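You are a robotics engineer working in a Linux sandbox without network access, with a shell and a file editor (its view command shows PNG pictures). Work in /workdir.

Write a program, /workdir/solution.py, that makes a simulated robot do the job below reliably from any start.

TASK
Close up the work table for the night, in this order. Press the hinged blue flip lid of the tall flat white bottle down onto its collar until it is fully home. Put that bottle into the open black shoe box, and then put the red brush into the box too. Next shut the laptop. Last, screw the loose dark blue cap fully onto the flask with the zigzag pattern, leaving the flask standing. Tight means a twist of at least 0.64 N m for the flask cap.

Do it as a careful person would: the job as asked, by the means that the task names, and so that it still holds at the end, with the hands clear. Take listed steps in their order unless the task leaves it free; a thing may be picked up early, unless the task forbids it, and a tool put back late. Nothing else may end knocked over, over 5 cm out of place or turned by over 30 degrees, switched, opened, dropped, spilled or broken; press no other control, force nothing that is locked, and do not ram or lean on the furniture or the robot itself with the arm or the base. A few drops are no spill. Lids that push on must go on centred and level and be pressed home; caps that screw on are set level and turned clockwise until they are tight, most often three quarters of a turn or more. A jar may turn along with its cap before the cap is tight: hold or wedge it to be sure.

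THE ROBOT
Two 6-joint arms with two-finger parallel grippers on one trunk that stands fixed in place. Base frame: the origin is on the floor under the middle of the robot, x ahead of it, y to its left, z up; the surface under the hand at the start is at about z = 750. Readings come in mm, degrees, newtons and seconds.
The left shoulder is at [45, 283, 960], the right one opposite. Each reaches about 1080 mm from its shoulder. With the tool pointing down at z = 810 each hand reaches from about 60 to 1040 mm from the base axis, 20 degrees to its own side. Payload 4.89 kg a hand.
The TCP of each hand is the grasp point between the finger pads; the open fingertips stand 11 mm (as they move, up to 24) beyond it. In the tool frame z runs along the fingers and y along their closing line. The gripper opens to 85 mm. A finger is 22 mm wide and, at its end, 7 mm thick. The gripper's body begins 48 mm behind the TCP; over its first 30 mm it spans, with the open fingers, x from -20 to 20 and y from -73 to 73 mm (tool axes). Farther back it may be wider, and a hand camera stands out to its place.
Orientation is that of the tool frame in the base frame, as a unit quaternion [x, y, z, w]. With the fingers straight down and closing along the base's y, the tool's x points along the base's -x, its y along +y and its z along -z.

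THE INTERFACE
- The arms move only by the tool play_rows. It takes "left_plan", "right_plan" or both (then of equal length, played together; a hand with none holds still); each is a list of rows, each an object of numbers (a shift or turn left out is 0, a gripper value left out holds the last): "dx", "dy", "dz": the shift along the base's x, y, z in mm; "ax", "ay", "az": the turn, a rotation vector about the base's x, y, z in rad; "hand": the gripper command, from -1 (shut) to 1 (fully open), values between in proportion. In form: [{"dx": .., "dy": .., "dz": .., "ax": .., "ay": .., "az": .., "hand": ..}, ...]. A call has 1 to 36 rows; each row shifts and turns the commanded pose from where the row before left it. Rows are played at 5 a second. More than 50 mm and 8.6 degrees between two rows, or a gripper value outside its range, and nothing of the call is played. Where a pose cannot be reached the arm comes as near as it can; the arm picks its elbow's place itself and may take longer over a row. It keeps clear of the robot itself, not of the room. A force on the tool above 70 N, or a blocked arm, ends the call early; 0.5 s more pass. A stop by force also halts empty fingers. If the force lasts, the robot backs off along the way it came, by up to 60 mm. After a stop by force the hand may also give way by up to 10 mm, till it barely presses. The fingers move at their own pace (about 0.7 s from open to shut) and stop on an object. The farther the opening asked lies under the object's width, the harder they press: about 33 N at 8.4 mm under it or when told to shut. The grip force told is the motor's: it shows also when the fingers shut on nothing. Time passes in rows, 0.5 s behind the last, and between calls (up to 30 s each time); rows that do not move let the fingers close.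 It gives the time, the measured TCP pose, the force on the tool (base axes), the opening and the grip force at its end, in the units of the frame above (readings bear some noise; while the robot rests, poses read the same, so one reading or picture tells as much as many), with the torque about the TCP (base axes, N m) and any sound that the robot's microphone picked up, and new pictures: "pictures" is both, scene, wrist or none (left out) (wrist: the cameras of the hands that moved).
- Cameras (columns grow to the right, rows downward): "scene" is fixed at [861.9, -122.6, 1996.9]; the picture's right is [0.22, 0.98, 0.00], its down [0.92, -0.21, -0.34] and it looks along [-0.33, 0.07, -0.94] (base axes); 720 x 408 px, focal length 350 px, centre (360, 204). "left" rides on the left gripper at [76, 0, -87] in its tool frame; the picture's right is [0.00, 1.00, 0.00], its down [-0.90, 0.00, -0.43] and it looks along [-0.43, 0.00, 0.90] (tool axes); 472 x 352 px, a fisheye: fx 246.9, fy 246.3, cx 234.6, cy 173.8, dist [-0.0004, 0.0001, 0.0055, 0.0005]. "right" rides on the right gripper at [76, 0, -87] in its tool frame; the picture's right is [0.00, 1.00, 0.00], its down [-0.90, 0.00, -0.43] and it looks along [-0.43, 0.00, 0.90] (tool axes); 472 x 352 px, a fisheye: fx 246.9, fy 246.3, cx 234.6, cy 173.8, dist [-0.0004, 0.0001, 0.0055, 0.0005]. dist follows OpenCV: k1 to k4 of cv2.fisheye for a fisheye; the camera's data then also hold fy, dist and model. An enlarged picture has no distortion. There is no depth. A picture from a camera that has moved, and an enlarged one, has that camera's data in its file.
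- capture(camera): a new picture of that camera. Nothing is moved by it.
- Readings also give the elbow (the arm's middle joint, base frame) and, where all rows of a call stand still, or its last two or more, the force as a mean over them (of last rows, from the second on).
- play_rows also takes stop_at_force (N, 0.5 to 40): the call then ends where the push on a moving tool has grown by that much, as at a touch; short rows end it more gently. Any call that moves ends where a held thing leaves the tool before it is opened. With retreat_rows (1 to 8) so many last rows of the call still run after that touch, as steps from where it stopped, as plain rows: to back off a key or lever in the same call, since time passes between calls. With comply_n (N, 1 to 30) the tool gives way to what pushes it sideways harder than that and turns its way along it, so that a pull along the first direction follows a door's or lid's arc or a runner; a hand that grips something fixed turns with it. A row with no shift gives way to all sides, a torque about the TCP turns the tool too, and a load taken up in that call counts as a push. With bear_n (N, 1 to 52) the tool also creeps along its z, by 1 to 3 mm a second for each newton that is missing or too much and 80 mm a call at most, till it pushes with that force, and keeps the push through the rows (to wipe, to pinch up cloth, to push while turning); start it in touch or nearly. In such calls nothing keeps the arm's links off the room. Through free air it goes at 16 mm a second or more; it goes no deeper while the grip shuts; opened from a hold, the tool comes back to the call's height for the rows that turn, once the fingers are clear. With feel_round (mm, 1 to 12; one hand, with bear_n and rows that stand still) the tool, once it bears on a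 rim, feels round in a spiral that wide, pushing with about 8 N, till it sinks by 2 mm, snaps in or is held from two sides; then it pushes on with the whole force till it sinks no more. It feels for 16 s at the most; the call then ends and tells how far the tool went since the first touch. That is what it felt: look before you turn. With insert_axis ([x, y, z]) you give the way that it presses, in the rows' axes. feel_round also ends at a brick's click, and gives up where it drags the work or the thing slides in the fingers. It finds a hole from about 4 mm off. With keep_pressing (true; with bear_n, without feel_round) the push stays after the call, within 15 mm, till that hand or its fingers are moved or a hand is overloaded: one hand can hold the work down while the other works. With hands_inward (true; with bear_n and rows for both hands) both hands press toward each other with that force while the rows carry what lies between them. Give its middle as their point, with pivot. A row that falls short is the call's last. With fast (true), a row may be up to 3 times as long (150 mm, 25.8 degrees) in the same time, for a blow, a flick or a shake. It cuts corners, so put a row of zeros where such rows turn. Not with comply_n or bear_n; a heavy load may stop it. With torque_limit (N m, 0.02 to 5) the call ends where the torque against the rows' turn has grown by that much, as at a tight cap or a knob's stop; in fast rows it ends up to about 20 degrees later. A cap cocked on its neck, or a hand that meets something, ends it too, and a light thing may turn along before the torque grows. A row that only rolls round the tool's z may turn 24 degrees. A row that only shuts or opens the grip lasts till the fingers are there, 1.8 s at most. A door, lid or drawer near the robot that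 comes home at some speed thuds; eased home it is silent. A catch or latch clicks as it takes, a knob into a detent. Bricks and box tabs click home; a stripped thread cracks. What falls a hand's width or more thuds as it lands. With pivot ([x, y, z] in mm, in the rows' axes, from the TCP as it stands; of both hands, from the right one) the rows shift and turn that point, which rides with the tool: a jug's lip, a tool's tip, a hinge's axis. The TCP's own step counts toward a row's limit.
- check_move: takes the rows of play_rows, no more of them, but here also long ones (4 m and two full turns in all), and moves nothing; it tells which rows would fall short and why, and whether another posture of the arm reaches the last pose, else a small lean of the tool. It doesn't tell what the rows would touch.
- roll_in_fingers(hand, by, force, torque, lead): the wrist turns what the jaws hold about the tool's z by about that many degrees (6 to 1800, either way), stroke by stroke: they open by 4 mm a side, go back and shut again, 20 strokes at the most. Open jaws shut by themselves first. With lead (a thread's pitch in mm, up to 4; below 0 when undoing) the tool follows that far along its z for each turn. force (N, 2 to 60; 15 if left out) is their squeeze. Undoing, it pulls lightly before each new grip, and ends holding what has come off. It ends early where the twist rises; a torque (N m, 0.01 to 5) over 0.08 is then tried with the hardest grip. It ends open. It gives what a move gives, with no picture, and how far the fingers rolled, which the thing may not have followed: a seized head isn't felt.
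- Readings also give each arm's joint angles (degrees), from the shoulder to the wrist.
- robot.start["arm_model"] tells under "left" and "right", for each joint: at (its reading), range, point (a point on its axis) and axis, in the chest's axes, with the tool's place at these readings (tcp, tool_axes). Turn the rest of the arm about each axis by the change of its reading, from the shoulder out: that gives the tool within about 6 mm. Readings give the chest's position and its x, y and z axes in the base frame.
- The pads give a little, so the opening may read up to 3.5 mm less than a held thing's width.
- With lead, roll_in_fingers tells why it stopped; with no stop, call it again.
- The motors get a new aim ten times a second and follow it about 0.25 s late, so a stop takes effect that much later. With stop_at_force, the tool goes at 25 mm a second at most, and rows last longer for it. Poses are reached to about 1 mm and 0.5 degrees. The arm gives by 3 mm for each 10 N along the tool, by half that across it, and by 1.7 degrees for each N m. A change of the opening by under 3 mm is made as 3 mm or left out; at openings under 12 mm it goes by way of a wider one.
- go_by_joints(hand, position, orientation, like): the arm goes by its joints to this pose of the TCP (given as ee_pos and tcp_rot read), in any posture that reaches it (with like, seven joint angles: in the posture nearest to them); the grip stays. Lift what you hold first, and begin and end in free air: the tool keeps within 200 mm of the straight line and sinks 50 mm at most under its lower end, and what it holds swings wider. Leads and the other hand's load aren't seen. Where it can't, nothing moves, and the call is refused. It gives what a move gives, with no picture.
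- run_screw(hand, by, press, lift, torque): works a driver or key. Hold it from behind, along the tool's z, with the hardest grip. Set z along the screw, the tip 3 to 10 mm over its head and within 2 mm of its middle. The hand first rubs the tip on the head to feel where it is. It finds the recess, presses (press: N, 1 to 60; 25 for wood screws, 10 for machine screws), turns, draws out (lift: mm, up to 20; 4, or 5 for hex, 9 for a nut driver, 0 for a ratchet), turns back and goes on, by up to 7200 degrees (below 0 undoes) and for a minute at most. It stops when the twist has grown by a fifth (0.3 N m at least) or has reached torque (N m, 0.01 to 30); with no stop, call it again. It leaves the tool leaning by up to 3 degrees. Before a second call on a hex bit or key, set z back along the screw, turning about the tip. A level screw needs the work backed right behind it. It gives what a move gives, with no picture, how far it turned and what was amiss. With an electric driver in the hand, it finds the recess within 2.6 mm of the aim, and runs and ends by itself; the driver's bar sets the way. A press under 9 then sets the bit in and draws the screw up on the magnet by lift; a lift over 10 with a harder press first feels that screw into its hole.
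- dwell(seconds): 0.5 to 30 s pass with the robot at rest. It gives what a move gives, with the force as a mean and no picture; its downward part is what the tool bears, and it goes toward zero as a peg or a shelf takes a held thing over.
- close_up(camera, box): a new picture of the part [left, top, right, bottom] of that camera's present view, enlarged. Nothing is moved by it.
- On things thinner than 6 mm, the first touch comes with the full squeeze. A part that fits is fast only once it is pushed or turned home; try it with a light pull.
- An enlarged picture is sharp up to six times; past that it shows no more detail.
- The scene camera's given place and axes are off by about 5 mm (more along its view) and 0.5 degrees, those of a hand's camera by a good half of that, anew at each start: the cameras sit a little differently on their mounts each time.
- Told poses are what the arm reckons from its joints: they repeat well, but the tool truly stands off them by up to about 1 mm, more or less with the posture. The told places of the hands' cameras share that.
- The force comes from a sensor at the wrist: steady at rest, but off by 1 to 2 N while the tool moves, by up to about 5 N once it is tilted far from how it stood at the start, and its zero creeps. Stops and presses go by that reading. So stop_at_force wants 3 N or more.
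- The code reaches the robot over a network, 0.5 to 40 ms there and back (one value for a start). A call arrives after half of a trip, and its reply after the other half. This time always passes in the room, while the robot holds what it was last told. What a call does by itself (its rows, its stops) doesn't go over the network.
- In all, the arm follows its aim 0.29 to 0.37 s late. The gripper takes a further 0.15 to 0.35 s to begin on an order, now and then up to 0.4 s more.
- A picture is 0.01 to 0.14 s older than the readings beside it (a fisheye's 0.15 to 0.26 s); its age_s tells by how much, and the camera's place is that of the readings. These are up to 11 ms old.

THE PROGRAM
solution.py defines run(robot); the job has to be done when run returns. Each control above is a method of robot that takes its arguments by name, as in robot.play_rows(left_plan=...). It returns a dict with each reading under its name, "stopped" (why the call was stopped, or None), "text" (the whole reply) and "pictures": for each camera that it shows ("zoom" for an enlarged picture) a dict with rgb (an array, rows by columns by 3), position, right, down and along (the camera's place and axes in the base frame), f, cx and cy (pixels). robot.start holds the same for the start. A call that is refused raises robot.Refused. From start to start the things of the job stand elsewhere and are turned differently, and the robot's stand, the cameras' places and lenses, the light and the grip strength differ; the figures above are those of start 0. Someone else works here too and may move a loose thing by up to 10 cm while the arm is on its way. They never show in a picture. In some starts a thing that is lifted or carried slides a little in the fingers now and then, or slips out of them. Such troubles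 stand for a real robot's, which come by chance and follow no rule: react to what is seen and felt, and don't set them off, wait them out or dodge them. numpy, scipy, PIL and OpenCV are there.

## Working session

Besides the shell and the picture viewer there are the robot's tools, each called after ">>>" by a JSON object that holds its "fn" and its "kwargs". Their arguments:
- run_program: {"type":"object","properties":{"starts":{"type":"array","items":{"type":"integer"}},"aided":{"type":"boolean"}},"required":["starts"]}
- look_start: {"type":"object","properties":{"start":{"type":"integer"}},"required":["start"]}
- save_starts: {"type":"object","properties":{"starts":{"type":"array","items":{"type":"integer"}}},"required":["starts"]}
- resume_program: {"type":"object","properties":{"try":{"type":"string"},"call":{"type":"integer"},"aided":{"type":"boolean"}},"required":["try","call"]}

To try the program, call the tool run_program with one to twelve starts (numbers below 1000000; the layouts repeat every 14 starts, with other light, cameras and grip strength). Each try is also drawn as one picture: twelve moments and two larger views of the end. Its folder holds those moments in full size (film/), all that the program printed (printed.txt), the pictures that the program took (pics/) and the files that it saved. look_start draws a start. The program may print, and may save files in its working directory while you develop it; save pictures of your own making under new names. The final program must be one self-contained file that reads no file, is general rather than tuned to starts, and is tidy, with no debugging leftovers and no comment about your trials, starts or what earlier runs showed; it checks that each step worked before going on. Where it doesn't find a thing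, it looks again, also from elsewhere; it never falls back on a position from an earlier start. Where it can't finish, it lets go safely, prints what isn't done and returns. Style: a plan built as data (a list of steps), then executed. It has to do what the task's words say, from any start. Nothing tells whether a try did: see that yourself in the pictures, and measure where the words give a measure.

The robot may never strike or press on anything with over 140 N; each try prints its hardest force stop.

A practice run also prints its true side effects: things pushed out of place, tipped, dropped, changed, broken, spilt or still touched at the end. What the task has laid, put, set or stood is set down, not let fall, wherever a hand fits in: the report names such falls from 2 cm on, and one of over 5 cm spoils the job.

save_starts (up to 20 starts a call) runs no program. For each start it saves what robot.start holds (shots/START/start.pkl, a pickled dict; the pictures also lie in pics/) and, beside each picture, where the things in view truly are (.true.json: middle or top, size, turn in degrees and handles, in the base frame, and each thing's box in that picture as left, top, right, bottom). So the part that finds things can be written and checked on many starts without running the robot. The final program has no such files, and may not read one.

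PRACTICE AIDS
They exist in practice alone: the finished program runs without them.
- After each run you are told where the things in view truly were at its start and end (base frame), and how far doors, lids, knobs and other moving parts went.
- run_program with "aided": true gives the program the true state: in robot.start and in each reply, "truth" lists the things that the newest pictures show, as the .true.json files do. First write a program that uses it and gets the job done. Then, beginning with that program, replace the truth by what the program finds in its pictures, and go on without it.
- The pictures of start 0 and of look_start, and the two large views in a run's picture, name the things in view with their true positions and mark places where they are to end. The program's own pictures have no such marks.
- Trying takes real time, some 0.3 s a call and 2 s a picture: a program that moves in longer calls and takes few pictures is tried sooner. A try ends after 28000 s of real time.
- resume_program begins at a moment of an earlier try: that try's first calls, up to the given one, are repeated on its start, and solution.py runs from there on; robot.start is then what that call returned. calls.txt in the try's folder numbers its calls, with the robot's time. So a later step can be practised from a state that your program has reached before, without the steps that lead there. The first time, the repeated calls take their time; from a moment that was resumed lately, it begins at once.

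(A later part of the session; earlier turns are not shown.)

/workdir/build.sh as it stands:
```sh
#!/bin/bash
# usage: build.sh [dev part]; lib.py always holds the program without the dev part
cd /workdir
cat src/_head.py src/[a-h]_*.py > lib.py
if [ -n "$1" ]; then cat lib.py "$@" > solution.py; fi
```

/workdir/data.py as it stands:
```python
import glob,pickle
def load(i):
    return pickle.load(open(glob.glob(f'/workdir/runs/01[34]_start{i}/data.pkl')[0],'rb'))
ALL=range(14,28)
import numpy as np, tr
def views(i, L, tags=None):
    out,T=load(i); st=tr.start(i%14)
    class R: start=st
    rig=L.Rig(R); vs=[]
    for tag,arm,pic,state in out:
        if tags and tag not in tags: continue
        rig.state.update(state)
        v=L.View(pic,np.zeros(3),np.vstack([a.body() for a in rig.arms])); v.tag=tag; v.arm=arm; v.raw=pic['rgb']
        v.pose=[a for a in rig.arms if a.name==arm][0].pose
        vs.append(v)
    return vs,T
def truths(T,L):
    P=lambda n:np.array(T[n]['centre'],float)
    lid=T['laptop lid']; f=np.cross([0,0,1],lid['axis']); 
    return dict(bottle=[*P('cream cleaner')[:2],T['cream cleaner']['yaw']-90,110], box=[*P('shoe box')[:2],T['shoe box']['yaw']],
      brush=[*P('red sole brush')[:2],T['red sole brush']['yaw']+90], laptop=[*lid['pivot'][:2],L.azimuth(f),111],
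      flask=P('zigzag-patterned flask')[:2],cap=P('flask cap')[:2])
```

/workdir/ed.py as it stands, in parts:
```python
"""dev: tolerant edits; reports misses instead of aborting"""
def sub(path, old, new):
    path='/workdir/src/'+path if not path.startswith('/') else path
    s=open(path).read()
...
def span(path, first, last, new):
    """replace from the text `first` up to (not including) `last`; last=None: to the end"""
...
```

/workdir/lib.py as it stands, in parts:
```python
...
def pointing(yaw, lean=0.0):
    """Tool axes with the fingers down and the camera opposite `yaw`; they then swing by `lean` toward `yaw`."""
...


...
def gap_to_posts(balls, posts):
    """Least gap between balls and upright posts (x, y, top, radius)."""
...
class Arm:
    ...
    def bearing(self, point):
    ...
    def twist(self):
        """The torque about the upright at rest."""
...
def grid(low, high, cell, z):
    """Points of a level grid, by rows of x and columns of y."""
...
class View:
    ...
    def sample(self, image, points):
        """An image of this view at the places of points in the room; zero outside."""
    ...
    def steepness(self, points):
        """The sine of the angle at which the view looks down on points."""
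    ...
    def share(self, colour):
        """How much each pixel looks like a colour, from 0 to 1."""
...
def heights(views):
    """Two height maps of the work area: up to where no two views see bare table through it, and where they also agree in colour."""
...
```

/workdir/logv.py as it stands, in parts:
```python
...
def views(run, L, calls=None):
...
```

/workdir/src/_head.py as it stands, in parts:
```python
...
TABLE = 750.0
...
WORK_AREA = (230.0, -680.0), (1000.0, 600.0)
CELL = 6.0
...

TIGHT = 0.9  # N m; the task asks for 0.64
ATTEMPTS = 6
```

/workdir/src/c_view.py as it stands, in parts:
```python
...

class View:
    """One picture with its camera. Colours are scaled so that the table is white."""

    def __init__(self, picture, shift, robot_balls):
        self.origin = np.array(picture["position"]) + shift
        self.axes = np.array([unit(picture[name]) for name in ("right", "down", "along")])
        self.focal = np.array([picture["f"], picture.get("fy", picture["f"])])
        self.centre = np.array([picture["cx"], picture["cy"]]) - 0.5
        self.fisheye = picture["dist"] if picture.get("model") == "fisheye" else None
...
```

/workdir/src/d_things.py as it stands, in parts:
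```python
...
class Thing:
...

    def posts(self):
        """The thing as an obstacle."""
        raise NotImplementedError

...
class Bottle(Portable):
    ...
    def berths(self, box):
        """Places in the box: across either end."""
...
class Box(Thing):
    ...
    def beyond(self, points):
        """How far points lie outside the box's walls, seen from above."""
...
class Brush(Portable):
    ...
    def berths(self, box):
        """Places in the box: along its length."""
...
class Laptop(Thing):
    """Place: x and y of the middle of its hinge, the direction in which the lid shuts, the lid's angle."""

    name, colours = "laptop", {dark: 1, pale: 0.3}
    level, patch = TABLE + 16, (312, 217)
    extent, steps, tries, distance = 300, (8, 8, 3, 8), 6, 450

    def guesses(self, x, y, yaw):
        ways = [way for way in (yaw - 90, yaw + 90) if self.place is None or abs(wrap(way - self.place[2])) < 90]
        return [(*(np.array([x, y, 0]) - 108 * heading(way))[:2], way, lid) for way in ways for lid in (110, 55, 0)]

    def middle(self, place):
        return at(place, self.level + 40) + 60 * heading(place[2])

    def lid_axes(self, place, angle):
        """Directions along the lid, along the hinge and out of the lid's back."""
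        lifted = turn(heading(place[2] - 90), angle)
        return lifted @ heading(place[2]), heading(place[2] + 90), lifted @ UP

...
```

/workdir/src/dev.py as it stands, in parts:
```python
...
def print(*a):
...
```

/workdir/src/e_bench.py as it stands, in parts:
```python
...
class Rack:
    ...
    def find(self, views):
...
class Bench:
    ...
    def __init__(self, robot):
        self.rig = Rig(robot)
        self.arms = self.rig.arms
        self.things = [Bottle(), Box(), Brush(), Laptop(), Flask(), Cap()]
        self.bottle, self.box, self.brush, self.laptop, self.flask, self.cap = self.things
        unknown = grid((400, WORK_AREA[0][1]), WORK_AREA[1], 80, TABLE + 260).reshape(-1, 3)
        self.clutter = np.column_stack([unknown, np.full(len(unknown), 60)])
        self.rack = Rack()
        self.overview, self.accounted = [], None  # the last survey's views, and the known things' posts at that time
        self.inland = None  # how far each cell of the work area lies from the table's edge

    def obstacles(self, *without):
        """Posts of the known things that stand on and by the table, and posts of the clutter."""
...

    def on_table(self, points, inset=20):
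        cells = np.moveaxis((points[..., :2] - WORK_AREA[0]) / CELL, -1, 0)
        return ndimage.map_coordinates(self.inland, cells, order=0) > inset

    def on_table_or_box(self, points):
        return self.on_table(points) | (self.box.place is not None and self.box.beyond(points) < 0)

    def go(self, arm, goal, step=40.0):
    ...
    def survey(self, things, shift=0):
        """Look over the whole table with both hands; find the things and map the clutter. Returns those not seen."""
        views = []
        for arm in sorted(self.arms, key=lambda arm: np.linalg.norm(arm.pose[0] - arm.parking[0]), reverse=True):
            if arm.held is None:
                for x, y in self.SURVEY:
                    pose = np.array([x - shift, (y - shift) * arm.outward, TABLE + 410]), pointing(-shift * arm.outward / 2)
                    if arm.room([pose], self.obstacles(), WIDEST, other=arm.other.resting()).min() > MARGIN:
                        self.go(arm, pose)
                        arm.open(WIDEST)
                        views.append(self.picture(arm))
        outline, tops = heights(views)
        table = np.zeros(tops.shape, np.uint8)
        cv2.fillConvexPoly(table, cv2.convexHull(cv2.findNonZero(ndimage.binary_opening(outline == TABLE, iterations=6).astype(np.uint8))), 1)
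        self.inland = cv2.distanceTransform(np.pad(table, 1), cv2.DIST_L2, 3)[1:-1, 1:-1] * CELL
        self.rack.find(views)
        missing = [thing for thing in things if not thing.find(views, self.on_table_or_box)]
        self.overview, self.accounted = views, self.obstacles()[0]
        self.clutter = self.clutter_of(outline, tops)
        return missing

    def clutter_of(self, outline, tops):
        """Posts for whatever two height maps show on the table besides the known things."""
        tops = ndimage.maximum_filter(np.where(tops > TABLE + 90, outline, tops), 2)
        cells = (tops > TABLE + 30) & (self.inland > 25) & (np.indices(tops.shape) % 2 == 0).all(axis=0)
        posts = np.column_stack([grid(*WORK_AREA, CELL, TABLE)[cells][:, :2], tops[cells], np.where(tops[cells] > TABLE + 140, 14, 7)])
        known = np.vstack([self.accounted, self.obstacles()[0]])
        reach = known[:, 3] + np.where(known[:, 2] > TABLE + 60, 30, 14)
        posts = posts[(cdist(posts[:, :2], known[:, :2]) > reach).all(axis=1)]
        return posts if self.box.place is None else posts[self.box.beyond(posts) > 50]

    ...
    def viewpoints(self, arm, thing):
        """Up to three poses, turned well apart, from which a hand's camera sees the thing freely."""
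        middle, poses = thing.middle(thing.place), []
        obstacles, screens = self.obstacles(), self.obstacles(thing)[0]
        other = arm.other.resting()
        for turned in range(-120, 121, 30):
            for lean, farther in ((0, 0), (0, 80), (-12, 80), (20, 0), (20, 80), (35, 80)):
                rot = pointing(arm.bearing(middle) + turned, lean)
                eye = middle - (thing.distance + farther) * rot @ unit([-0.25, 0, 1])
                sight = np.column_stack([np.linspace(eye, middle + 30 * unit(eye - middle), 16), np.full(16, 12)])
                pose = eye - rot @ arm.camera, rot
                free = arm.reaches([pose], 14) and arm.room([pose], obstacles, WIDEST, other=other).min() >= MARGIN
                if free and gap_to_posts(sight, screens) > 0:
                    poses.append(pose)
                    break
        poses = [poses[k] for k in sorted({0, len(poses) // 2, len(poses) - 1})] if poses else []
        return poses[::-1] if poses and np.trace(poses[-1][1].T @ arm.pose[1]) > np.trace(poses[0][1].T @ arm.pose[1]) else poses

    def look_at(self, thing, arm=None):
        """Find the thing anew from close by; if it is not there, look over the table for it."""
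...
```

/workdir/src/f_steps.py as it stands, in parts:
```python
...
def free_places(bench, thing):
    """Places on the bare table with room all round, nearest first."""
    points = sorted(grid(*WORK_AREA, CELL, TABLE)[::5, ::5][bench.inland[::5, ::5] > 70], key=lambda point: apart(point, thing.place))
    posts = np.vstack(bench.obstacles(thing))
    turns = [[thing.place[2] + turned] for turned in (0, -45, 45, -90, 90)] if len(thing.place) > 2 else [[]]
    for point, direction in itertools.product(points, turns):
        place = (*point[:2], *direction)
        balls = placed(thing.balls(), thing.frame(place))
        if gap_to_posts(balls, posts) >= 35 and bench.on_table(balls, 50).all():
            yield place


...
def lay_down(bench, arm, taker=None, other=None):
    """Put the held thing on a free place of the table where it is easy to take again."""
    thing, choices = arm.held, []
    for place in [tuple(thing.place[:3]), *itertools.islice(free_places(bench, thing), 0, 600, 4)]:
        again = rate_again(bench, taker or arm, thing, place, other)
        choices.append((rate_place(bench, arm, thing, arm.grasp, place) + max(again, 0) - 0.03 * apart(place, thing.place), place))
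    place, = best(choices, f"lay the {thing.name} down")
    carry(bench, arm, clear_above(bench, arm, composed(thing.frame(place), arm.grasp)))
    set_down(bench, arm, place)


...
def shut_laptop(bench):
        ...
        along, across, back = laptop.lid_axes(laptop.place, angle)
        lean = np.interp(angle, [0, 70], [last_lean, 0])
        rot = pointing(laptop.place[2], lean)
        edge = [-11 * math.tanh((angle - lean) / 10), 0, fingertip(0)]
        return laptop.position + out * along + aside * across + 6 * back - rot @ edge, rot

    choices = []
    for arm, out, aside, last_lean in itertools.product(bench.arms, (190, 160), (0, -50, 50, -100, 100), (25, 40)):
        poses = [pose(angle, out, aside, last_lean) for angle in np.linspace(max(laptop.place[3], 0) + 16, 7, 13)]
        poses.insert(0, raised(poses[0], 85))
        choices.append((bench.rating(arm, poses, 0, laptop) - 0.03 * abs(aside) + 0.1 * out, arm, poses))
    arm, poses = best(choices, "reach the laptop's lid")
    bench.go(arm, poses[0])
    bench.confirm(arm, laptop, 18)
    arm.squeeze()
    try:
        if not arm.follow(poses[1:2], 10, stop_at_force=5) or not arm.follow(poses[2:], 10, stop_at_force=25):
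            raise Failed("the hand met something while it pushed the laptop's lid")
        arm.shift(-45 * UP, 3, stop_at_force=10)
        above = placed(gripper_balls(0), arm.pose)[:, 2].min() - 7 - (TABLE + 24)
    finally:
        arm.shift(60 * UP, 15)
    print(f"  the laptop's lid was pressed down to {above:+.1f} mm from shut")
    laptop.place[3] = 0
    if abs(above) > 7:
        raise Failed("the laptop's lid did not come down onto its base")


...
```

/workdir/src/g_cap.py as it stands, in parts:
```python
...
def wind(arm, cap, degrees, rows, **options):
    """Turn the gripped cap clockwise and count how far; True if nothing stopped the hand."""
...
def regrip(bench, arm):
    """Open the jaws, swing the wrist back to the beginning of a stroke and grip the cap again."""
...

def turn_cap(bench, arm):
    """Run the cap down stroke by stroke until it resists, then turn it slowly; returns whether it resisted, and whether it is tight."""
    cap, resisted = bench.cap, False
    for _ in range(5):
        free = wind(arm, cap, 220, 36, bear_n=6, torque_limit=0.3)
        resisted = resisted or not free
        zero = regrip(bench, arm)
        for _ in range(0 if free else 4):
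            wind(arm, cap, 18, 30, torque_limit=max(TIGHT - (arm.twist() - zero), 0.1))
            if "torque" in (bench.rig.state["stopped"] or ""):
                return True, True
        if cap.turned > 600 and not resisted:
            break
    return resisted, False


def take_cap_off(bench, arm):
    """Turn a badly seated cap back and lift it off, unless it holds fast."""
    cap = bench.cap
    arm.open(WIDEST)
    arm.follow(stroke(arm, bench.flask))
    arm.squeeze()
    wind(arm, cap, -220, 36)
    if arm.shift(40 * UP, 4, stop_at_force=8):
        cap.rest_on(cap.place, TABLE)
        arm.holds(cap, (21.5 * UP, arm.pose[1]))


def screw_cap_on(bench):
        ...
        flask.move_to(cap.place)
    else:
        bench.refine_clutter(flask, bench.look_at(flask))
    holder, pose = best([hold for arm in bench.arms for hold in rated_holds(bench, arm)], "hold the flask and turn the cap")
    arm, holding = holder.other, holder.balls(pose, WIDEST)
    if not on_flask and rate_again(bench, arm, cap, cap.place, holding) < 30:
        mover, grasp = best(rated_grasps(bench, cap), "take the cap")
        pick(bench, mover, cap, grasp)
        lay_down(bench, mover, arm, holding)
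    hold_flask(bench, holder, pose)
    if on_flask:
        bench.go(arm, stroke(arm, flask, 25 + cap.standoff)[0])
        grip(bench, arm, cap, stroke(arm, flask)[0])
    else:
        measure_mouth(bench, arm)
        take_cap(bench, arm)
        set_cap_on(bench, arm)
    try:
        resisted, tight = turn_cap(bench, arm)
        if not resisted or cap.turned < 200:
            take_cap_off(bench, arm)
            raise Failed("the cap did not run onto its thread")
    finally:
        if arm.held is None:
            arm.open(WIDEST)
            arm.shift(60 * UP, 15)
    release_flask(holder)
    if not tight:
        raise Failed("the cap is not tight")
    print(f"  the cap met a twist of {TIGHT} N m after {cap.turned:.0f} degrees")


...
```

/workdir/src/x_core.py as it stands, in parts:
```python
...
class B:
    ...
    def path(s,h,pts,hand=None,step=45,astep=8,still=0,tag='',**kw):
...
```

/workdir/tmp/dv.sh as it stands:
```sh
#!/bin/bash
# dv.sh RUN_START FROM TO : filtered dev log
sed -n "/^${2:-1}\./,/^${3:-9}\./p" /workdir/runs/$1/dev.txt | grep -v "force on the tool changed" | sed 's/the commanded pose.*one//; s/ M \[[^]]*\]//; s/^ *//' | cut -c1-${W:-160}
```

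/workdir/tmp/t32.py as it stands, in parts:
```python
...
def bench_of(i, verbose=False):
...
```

View /workdir/tmp/m.png

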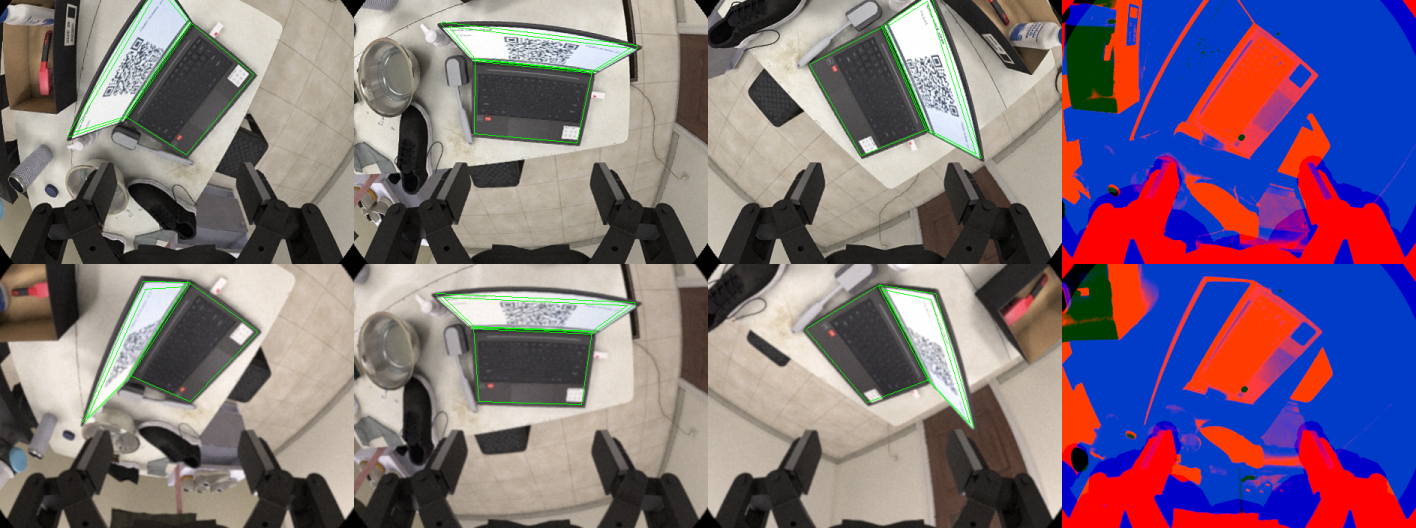

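```bash
cd /workdir && for d in runs/021_*; do echo -n "$d: "; grep -o "\] \(cap\|bottle\|brush\) tcp.* g [0-9.]*" $d/dev.txt | awk '$NF>10{s[$2]+=$NF;n[$2]++} END{for(k in s) printf "%s %.1f  ",k,s[k]/n[k]; print ""}'; done; for s in 2 3 4 5 6 8; do echo == $s; tmp/dv.sh 021_start$s 6 7 | grep "wind\|zigzag\|touched" | cut -c1-120; done
```

```text
runs/021_start0: cap 32.3  brush 32.7  bottle 32.2  
runs/021_start1: cap 27.5  brush 27.7  bottle 27.7  
runs/021_start2: cap 36.4  brush 36.6  bottle 36.6  
runs/021_start3: cap 24.8  brush 24.5  bottle 24.4  
runs/021_start4: cap 23.6  brush 23.8  bottle 23.4  
runs/021_start5: cap 40.3  brush 40.6  bottle 40.3  
runs/021_start6: cap 23.0  brush 22.6  bottle 22.8  
runs/021_start8: cap 28.4  brush 28.8  bottle 29.0  
== 2
touched True [-0.1 -0.3 25.9] [1.6, -1.4, 0.1]
wind 220 [ 0.1  0.2 23.4] [-0.9, -1.7, 4.8] [0.13, 0.18, 0.06]
wind 340 [-0.2 -0.1 21.8] [1.5, -1.0, 0.0] [0.24, 0.06, -0.54]
wind 350 [-0.4  0.4 25.1] [1.3, -1.1, 0.0] [0.19, 0.16, 0.02]
== 3
touched True [ 0.4  0.  26.2] [-0.1, -0.2, 1.1]
wind 220 [ 0.5  0.7 23.6] [0.4, -0.3, 3.5] [-0.02, 0.05, 0.07]
wind 340 [ 0.1  0.1 24.2] [0.2, 0.7, 0.9] [0.1, 0.02, -0.52]
[truth 311] zigzag-patterned flask [346.0, -115.0, 850.0] -> [345.0, -115.0, 850.0] yaw -173.0->-176.0 tilt 0
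wind 352 [-0.1  0.3 25.1] [-0.1, 0.6, 0.4] [0.04, -0.05, -0.09]
== 4
touched True [ 0.1  0.2 25.7] [-0.5, 0.1, 1.0]
wind 220 [ 0.1  0.4 23.2] [-2.2, -0.9, 4.7] [0.08, -0.1, 0.06]
wind 340 [-0.1  0.2 21.7] [-0.4, -0.1, 0.6] [0.18, -0.02, -0.53]
wind 351 [-0.3  0.3 25.1] [-0.4, 0.3, -0.4] [0.04, -0.08, 0.0]
== 5
touched True [-0.8  0.4 25.7] [0.5, -0.7, 1.8]
wind 220 [-0.2  0.2 23.3] [-0.6, -0.9, 3.5] [0.13, -0.58, 0.04]
wind 340 [-0.8  0.2 24. ] [-0.5, 0.1, 1.7] [0.02, -0.02, -0.57]
wind 350 [-0.2  0.1 24.9] [0.1, 0.2, 1.3] [-0.15, 0.06, -0.22]
== 6
touched True [-0.6  0.5 25.1] [-0.2, 0.1, 0.5]
wind 220 [ 0.5 -0.4 22.5] [-1.2, -2.5, 7.2] [-0.09, 0.32, 0.04]
[truth 316] zigzag-patterned flask [392.0, -107.0, 850.0] -> [392.0, -106.0, 850.0] yaw -30.0->-27.0 tilt 0
wind 340 [ 0.6  0.9 21.8] [1.0, 0.4, 0.9] [0.16, 0.0, -0.54]
wind 347 [-0.7  0.4 25.6] [0.7, -0.3, 0.5] [0.14, -0.02, 0.0]
== 8
touched True [-0.4 -0.1 25.1] [-0.1, -0.4, 0.5]
wind 220 [ 0.  0. 23.] [-2.6, -1.3, 4.9] [0.1, -0.01, 0.07]
[truth 336] zigzag-patterned flask [435.0, -146.0, 850.0] -> [435.0, -146.0, 850.0] yaw -143.0->-146.0 tilt 0
wind 341 [-0.5  0.2 22.2] [0.1, 0.1, 1.4] [0.09, 0.02, -0.36]
[truth 342] zigzag-patterned flask [435.0, -145.0, 850.0] -> [435.0, -145.0, 850.0] yaw -147.0->-150.0 tilt 0
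wind 356 [-0.2  0.3 25. ] [-0.5, -0.7, 0.1] [0.18, -0.09, 0.01]
```

```bash
cd /workdir && cat tmp/t32.py | head -30; cat > tmp/t41.py <<'E'
import sys; sys.path.insert(0,'/workdir')
import lib as L, logv, numpy as np, cv2
ims=[]
for run in ('021_start0','021_start3','021_start5','021_start8'):
    vs=logv.views(run,L,range(0,33))
    P=L.grid(*L.WORK_AREA,L.CELL,L.TABLE)
    b=sum(v.sample(v.share(L.bare),P) for v in vs)
    w=sum(v.sample(v.seen,P)*v.steepness(P)**4 for v in vs)
    rgb=sum((v.sample(v.seen,P)*v.steepness(P)**4)[...,None]*v.sample(v.rgb,P) for v in vs)/(w[...,None]+1e-3)
    im=(rgb*200).clip(0,255).astype(np.uint8)[:,:,::-1]
    m=np.dstack([(b>=1.5)*255,(b>=2.5)*255,(b>=0.9)*255]).astype(np.uint8)
    ims.append(np.vstack([im,m]))
cv2.imwrite('tmp/m.png',cv2.resize(np.hstack(ims),None,fx=1.8,fy=1.8,interpolation=cv2.INTER_NEAREST))
E
python tmp/t41.py
```

```text
import sys,time,pickle,os; sys.path.insert(0,'/workdir')
import data, tr, fake, lib as L, numpy as np, cv2
from scipy import ndimage
np.set_printoptions(precision=1,suppress=True,linewidth=200)
def bench_of(i, verbose=False):
    vs,T=data.views(i,L,('survey',)); vs=[v for v in vs if not (v.pose[0][0]>790 and abs(v.pose[0][1])>300)]
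    b=L.Bench(fake.Fake(tr.start(i%14),L.Kinematics))
    it=iter(vs); b.SURVEY=[(400,400)]*(len(vs)//2); b.picture=lambda arm: next(it); go=b.go; b.go=lambda *a:None
    miss=b.survey(b.things); b.go=go; del b.SURVEY
    tt=data.truths(T,L)
    if verbose:
        print(i,'rack',b.rack.foot[:2],' '.join(f'{t.name} q{t.quality:.2f} e{np.hypot(*(t.place[:2]-tt[t.name][:2])):.0f}' if t.place is not None else t.name+' NONE' for t in b.things))
    return b,T
def plan(b):
    thing=b.bottle; thing.place[3]=0
    grasps=L.rated_grasps(b,thing)
    direct=sorted([(min(r,max(L.rated_berths(b,a,thing,g))[0])+0.1*r,a.name,round(np.degrees(np.arcsin(g[1][2,0]))),round(r)) for r,a,g in grasps[:24]],reverse=True)
    print('   bottle',[(round(d[0]),*d[1:]) for d in direct if d[0]>-1e9][:5])
    thing.place[:3]=thing.berths(b.box)[0]; t=time.time()
    hs=[h for a in b.arms for h in L.rated_holds(b,a)]
    r,h,p=max(hs,key=lambda e:e[0])
    print('   hold',round(r),h.name,round(L.azimuth(p[1][:,2])),'cap again',L.rate_again(b,h.other,b.cap,b.cap.place,h.balls(p,85)),round(time.time()-t,1),'s')
if __name__=='__main__':
    for i in map(int,sys.argv[1:]):
        b,T=bench_of(i,True); plan(b)
```

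View /workdir/tmp/m.png

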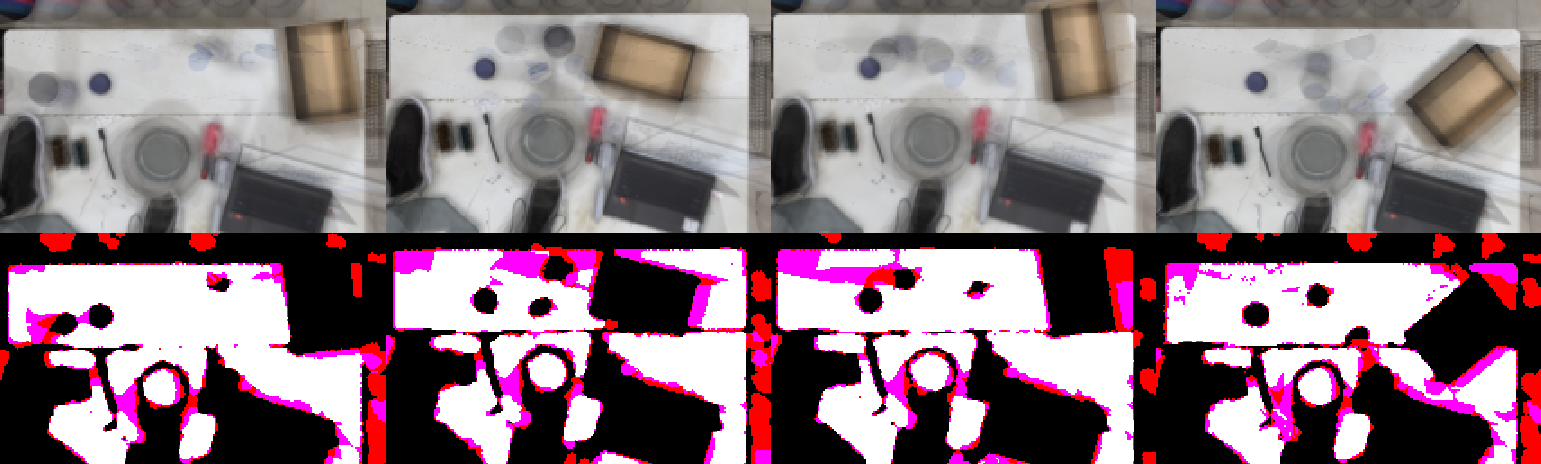

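```bash
cd /workdir && python - <<'E'
from ed import *
# laptop: looked at from behind
sub('d_things.py','''    def posts(self):
        """The thing as an obstacle."""''','''    def vantages(self, bearing):
        """Per side from which it may be looked at: (yaw, lean, further distance) of the camera, in order of preference."""
        slants = (0, 0), (0, 80), (-12, 80), (20, 0), (20, 80), (35, 80)
        return [[(bearing + turned, *slant) for slant in slants] for turned in range(-120, 121, 30)]

    def posts(self):
        """The thing as an obstacle."""''')
sub('d_things.py','''    def lid_axes(self, place, angle):''','''    def vantages(self, bearing):
        """From behind, where an open lid shows its dark back; the lit screen looks too much like the table."""
        return [[(self.place[2] + turned, *slant) for slant in ((32, 60), (24, 60), (40, 0))] for turned in range(-45, 46, 15)]

    def lid_axes(self, place, angle):''')
sub('d_things.py','''    extent, steps, tries, distance = 300, (8, 8, 3, 8), 6, 450
''','''    extent, steps, tries, distance = 300, (8, 8, 3, 8), 6, 450
    OPEN = 112
''')
sub('e_bench.py','''        for turned in range(-120, 121, 30):
            for lean, farther in ((0, 0), (0, 80), (-12, 80), (20, 0), (20, 80), (35, 80)):
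                rot = pointing(arm.bearing(middle) + turned, lean)
''','''        for side in thing.vantages(arm.bearing(middle)):
            for yaw, lean, farther in side:
                rot = pointing(yaw, lean)
''')
sub('f_steps.py','np.linspace(max(laptop.place[3], 0) + 16, 7, 13)','np.linspace(max(laptop.place[3], laptop.OPEN) + 16, 7, 13)')
sub('f_steps.py','if abs(above) > 7:','if not -3 < above < 6:')
# bare places
sub('e_bench.py','''        self.inland = None  # how far each cell of the work area lies from the table's edge
''','''        self.inland, self.spare = None, None  # how far each cell of the work area lies from the table's edge, and from anything on it
''')
sub('e_bench.py','''    def on_table(self, points, inset=20):
        cells = np.moveaxis((points[..., :2] - WORK_AREA[0]) / CELL, -1, 0)
        return ndimage.map_coordinates(self.inland, cells, order=0) > inset

    def on_table_or_box(self, points):
        return self.on_table(points) | (self.box.place is not None and self.box.beyond(points) < 0)
''','''    def on_table_or_box(self, points):
        return (looked_up(self.inland, points) > 20) | (self.box.place is not None and self.box.beyond(points) < 0)
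''')
sub('e_bench.py','''        self.inland = cv2.distanceTransform(np.pad(table, 1), cv2.DIST_L2, 3)[1:-1, 1:-1] * CELL
''','''        covered = sum(view.sample(view.share(bare), grid(*WORK_AREA, CELL, TABLE)) for view in views) < 1.5
        self.inland, self.spare = depth_within(table), depth_within(table & ~ndimage.binary_opening(covered, np.ones((2, 2))))
''')
sub('c_view.py','''class View:''','''def depth_within(cells):
    """How far each cell of the work area lies inside a region of it."""
    return ndimage.distance_transform_edt(np.pad(cells, 1))[1:-1, 1:-1] * CELL


def looked_up(values, points):
    """A map of the work area at the places of points."""
    return ndimage.map_coordinates(values, np.moveaxis((points[..., :2] - WORK_AREA[0]) / CELL, -1, 0), order=0)


class View:''')
sub('f_steps.py','''[bench.inland[::5, ::5] > 70]''','''[bench.spare[::5, ::5] > 30]''')
sub('f_steps.py','''        if gap_to_posts(balls, posts) >= 35 and bench.on_table(balls, 50).all():''',
'''        if (looked_up(bench.spare, balls) > 30).all() and (looked_up(bench.inland, balls) > 50).all() and gap_to_posts(balls, posts) >= 35:''')
sub('g_cap.py','''        lay_down(bench, mover, arm, holding)
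''','''        lay_down(bench, mover, arm, holding)
        bench.look_at(cap)
''')
# tightening in two stages
sub('_head.py','TIGHT = 0.9  # N m; the task asks for 0.64','TIGHT, SNUG = 0.76, 0.92  # N m; the task asks for 0.64, and the flask may slip in the fingers before the second')
span('g_cap.py','def turn_cap','def take_cap_off','''def tighten(arm, cap, zero, twist, degrees):
    """Turn the cap slowly by some degrees at most; True if it resisted with that twist."""
    wind(arm, cap, degrees, 30, torque_limit=max(twist - (arm.twist() - zero), 0.1))
    return "torque" in (arm.rig.state["stopped"] or "")


def turn_cap(bench, arm):
    """Run the cap down stroke by stroke until it resists, then tighten it; returns the highest twist that it met."""
    cap, met = bench.cap, 0.0
    for _ in range(5):
        free = wind(arm, cap, 220, 36, bear_n=6, torque_limit=SEATED)
        zero = regrip(bench, arm)
        if not free:
            met = SEATED
            if any(tighten(arm, cap, zero, TIGHT, 18) for _ in range(3)):
                return SNUG if tighten(arm, cap, zero, SNUG, 10) else TIGHT
        if cap.turned > 600 and not met:
            break
    return met


''')
sub('_head.py','TIGHT, SNUG = 0.76, 0.92','SEATED, TIGHT, SNUG = 0.3, 0.76, 0.92')
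sub('_head.py','before the second','before the last')
sub('g_cap.py','''        resisted, tight = turn_cap(bench, arm)
        if not resisted or cap.turned < 200:''','''        twist = turn_cap(bench, arm)
        if not twist or cap.turned < 200:''')
sub('g_cap.py','    if not tight:','    if twist < TIGHT:')
sub('g_cap.py','a twist of {TIGHT} N m','a twist of {twist} N m')
E
./build.sh src/dev.py; cat > tmp/t42.py <<'E'
import sys; sys.path.insert(0,'tmp')
from t32 import *
for i in map(int,sys.argv[1:]):
    b,T=bench_of(i); b.bottle.place[:3]=b.bottle.berths(b.box)[0]; b.bottle.place[3]=0
    print(i,[ (a.name,[( (p[0]+p[1]@a.camera-b.laptop.position).round().tolist()) for p in b.viewpoints(a,b.laptop)]) for a in b.arms[:1]], [sum(1 for _ in L.free_places(b,t)) for t in (b.cap,b.brush,b.bottle)])
E
python tmp/t42.py 14 15 16 17 18 19 20 21 22 23 24 25 26 27
```

```text
14 [('left', [[-261.0, -197.0, 394.0], [-296.0, 82.0, 394.0], [-123.0, 303.0, 394.0]])] [87, 235, 468]
15 [('left', [[-263.0, -195.0, 394.0], [-295.0, 84.0, 394.0], [-121.0, 304.0, 394.0]])] [41, 133, 310]
16 [('left', [[-263.0, -196.0, 394.0], [-296.0, 83.0, 394.0], [-122.0, 304.0, 394.0]])] [23, 53, 184]
17 [('left', [[-263.0, -195.0, 394.0], [-295.0, 84.0, 394.0], [-121.0, 304.0, 394.0]])] [10, 4, 60]
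18 [('left', [[-264.0, -193.0, 394.0], [-295.0, 86.0, 394.0], [-119.0, 305.0, 394.0]])] [11, 19, 118]
19 [('left', [[-260.0, -199.0, 394.0], [-296.0, 80.0, 394.0], [-125.0, 303.0, 394.0]])] [24, 37, 190]
20 [('left', [[-264.0, -194.0, 394.0], [-295.0, 86.0, 394.0], [-119.0, 305.0, 394.0]])] [66, 145, 498]
21 [('left', [[-262.0, -196.0, 394.0], [-296.0, 83.0, 394.0], [-122.0, 304.0, 394.0]])] [47, 73, 348]
22 [('left', [[-262.0, -196.0, 394.0], [-296.0, 83.0, 394.0], [-122.0, 304.0, 394.0]])] [41, 42, 221]
23 [('left', [[-264.0, -194.0, 394.0], [-295.0, 85.0, 394.0], [-120.0, 305.0, 394.0]])] [66, 133, 408]
24 [('left', [[-262.0, -196.0, 394.0], [-296.0, 83.0, 394.0], [-122.0, 304.0, 394.0]])] [38, 63, 250]
25 [('left', [[-260.0, -199.0, 394.0], [-297.0, 79.0, 394.0], [-126.0, 302.0, 394.0]])] [53, 105, 314]
26 [('left', [[-266.0, -192.0, 394.0], [-294.0, 88.0, 394.0], [-117.0, 306.0, 394.0]])] [23, 32, 160]
27 [('left', [[-261.0, -198.0, 394.0], [-296.0, 81.0, 394.0], [-124.0, 303.0, 394.0]])] [61, 103, 395]
```

```bash
cd /workdir && python - <<'E'
from ed import *
span('e_bench.py','        outline, tops = heights(views)\n        table','    def clutter_of','''        outline, tops = heights(views)
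        table = np.zeros(tops.shape, np.uint8)
        cv2.fillConvexPoly(table, cv2.convexHull(cv2.findNonZero(ndimage.binary_opening(outline == TABLE, iterations=6).astype(np.uint8))), 1)
        self.inland = depth_within(table)
        self.rack.find(views)
        missing = [thing for thing in things if not thing.find(views, self.on_table_or_box)]
        self.overview, self.accounted = views, self.obstacles()[0]
        self.clutter = self.clutter_of(outline, tops)
        points = grid(*WORK_AREA, CELL, TABLE)
        covered = sum(view.sample(view.share(bare), points) for view in views) < 1.5
        covered[covered] = (cdist(points[covered][:, :2], self.accounted[:, :2]) > self.accounted[:, 3] + 20).all(axis=1)
        self.spare = depth_within(table & ~ndimage.binary_opening(covered, np.ones((2, 2))))
        return missing

''')
sub('e_bench.py',"and from anything on it","and from the clutter")
sub('f_steps.py','''    for place in [tuple(thing.place[:3]), *itertools.islice(free_places(bench, thing), 0, 600, 4)]:''',
'''    places = list(free_places(bench, thing))
    for place in [tuple(thing.place[:3]), *places[::len(places) // 60 + 1]]:''')
E
./build.sh src/dev.py; python tmp/t42.py 14 16 17 18 19 26 | sed 's/\[(.*)\]//'
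```

```text
14  [107, 273, 488]
16  [30, 74, 211]
17  [17, 7, 93]
18  [39, 21, 133]
19  [35, 65, 241]
26  [44, 33, 165]
```

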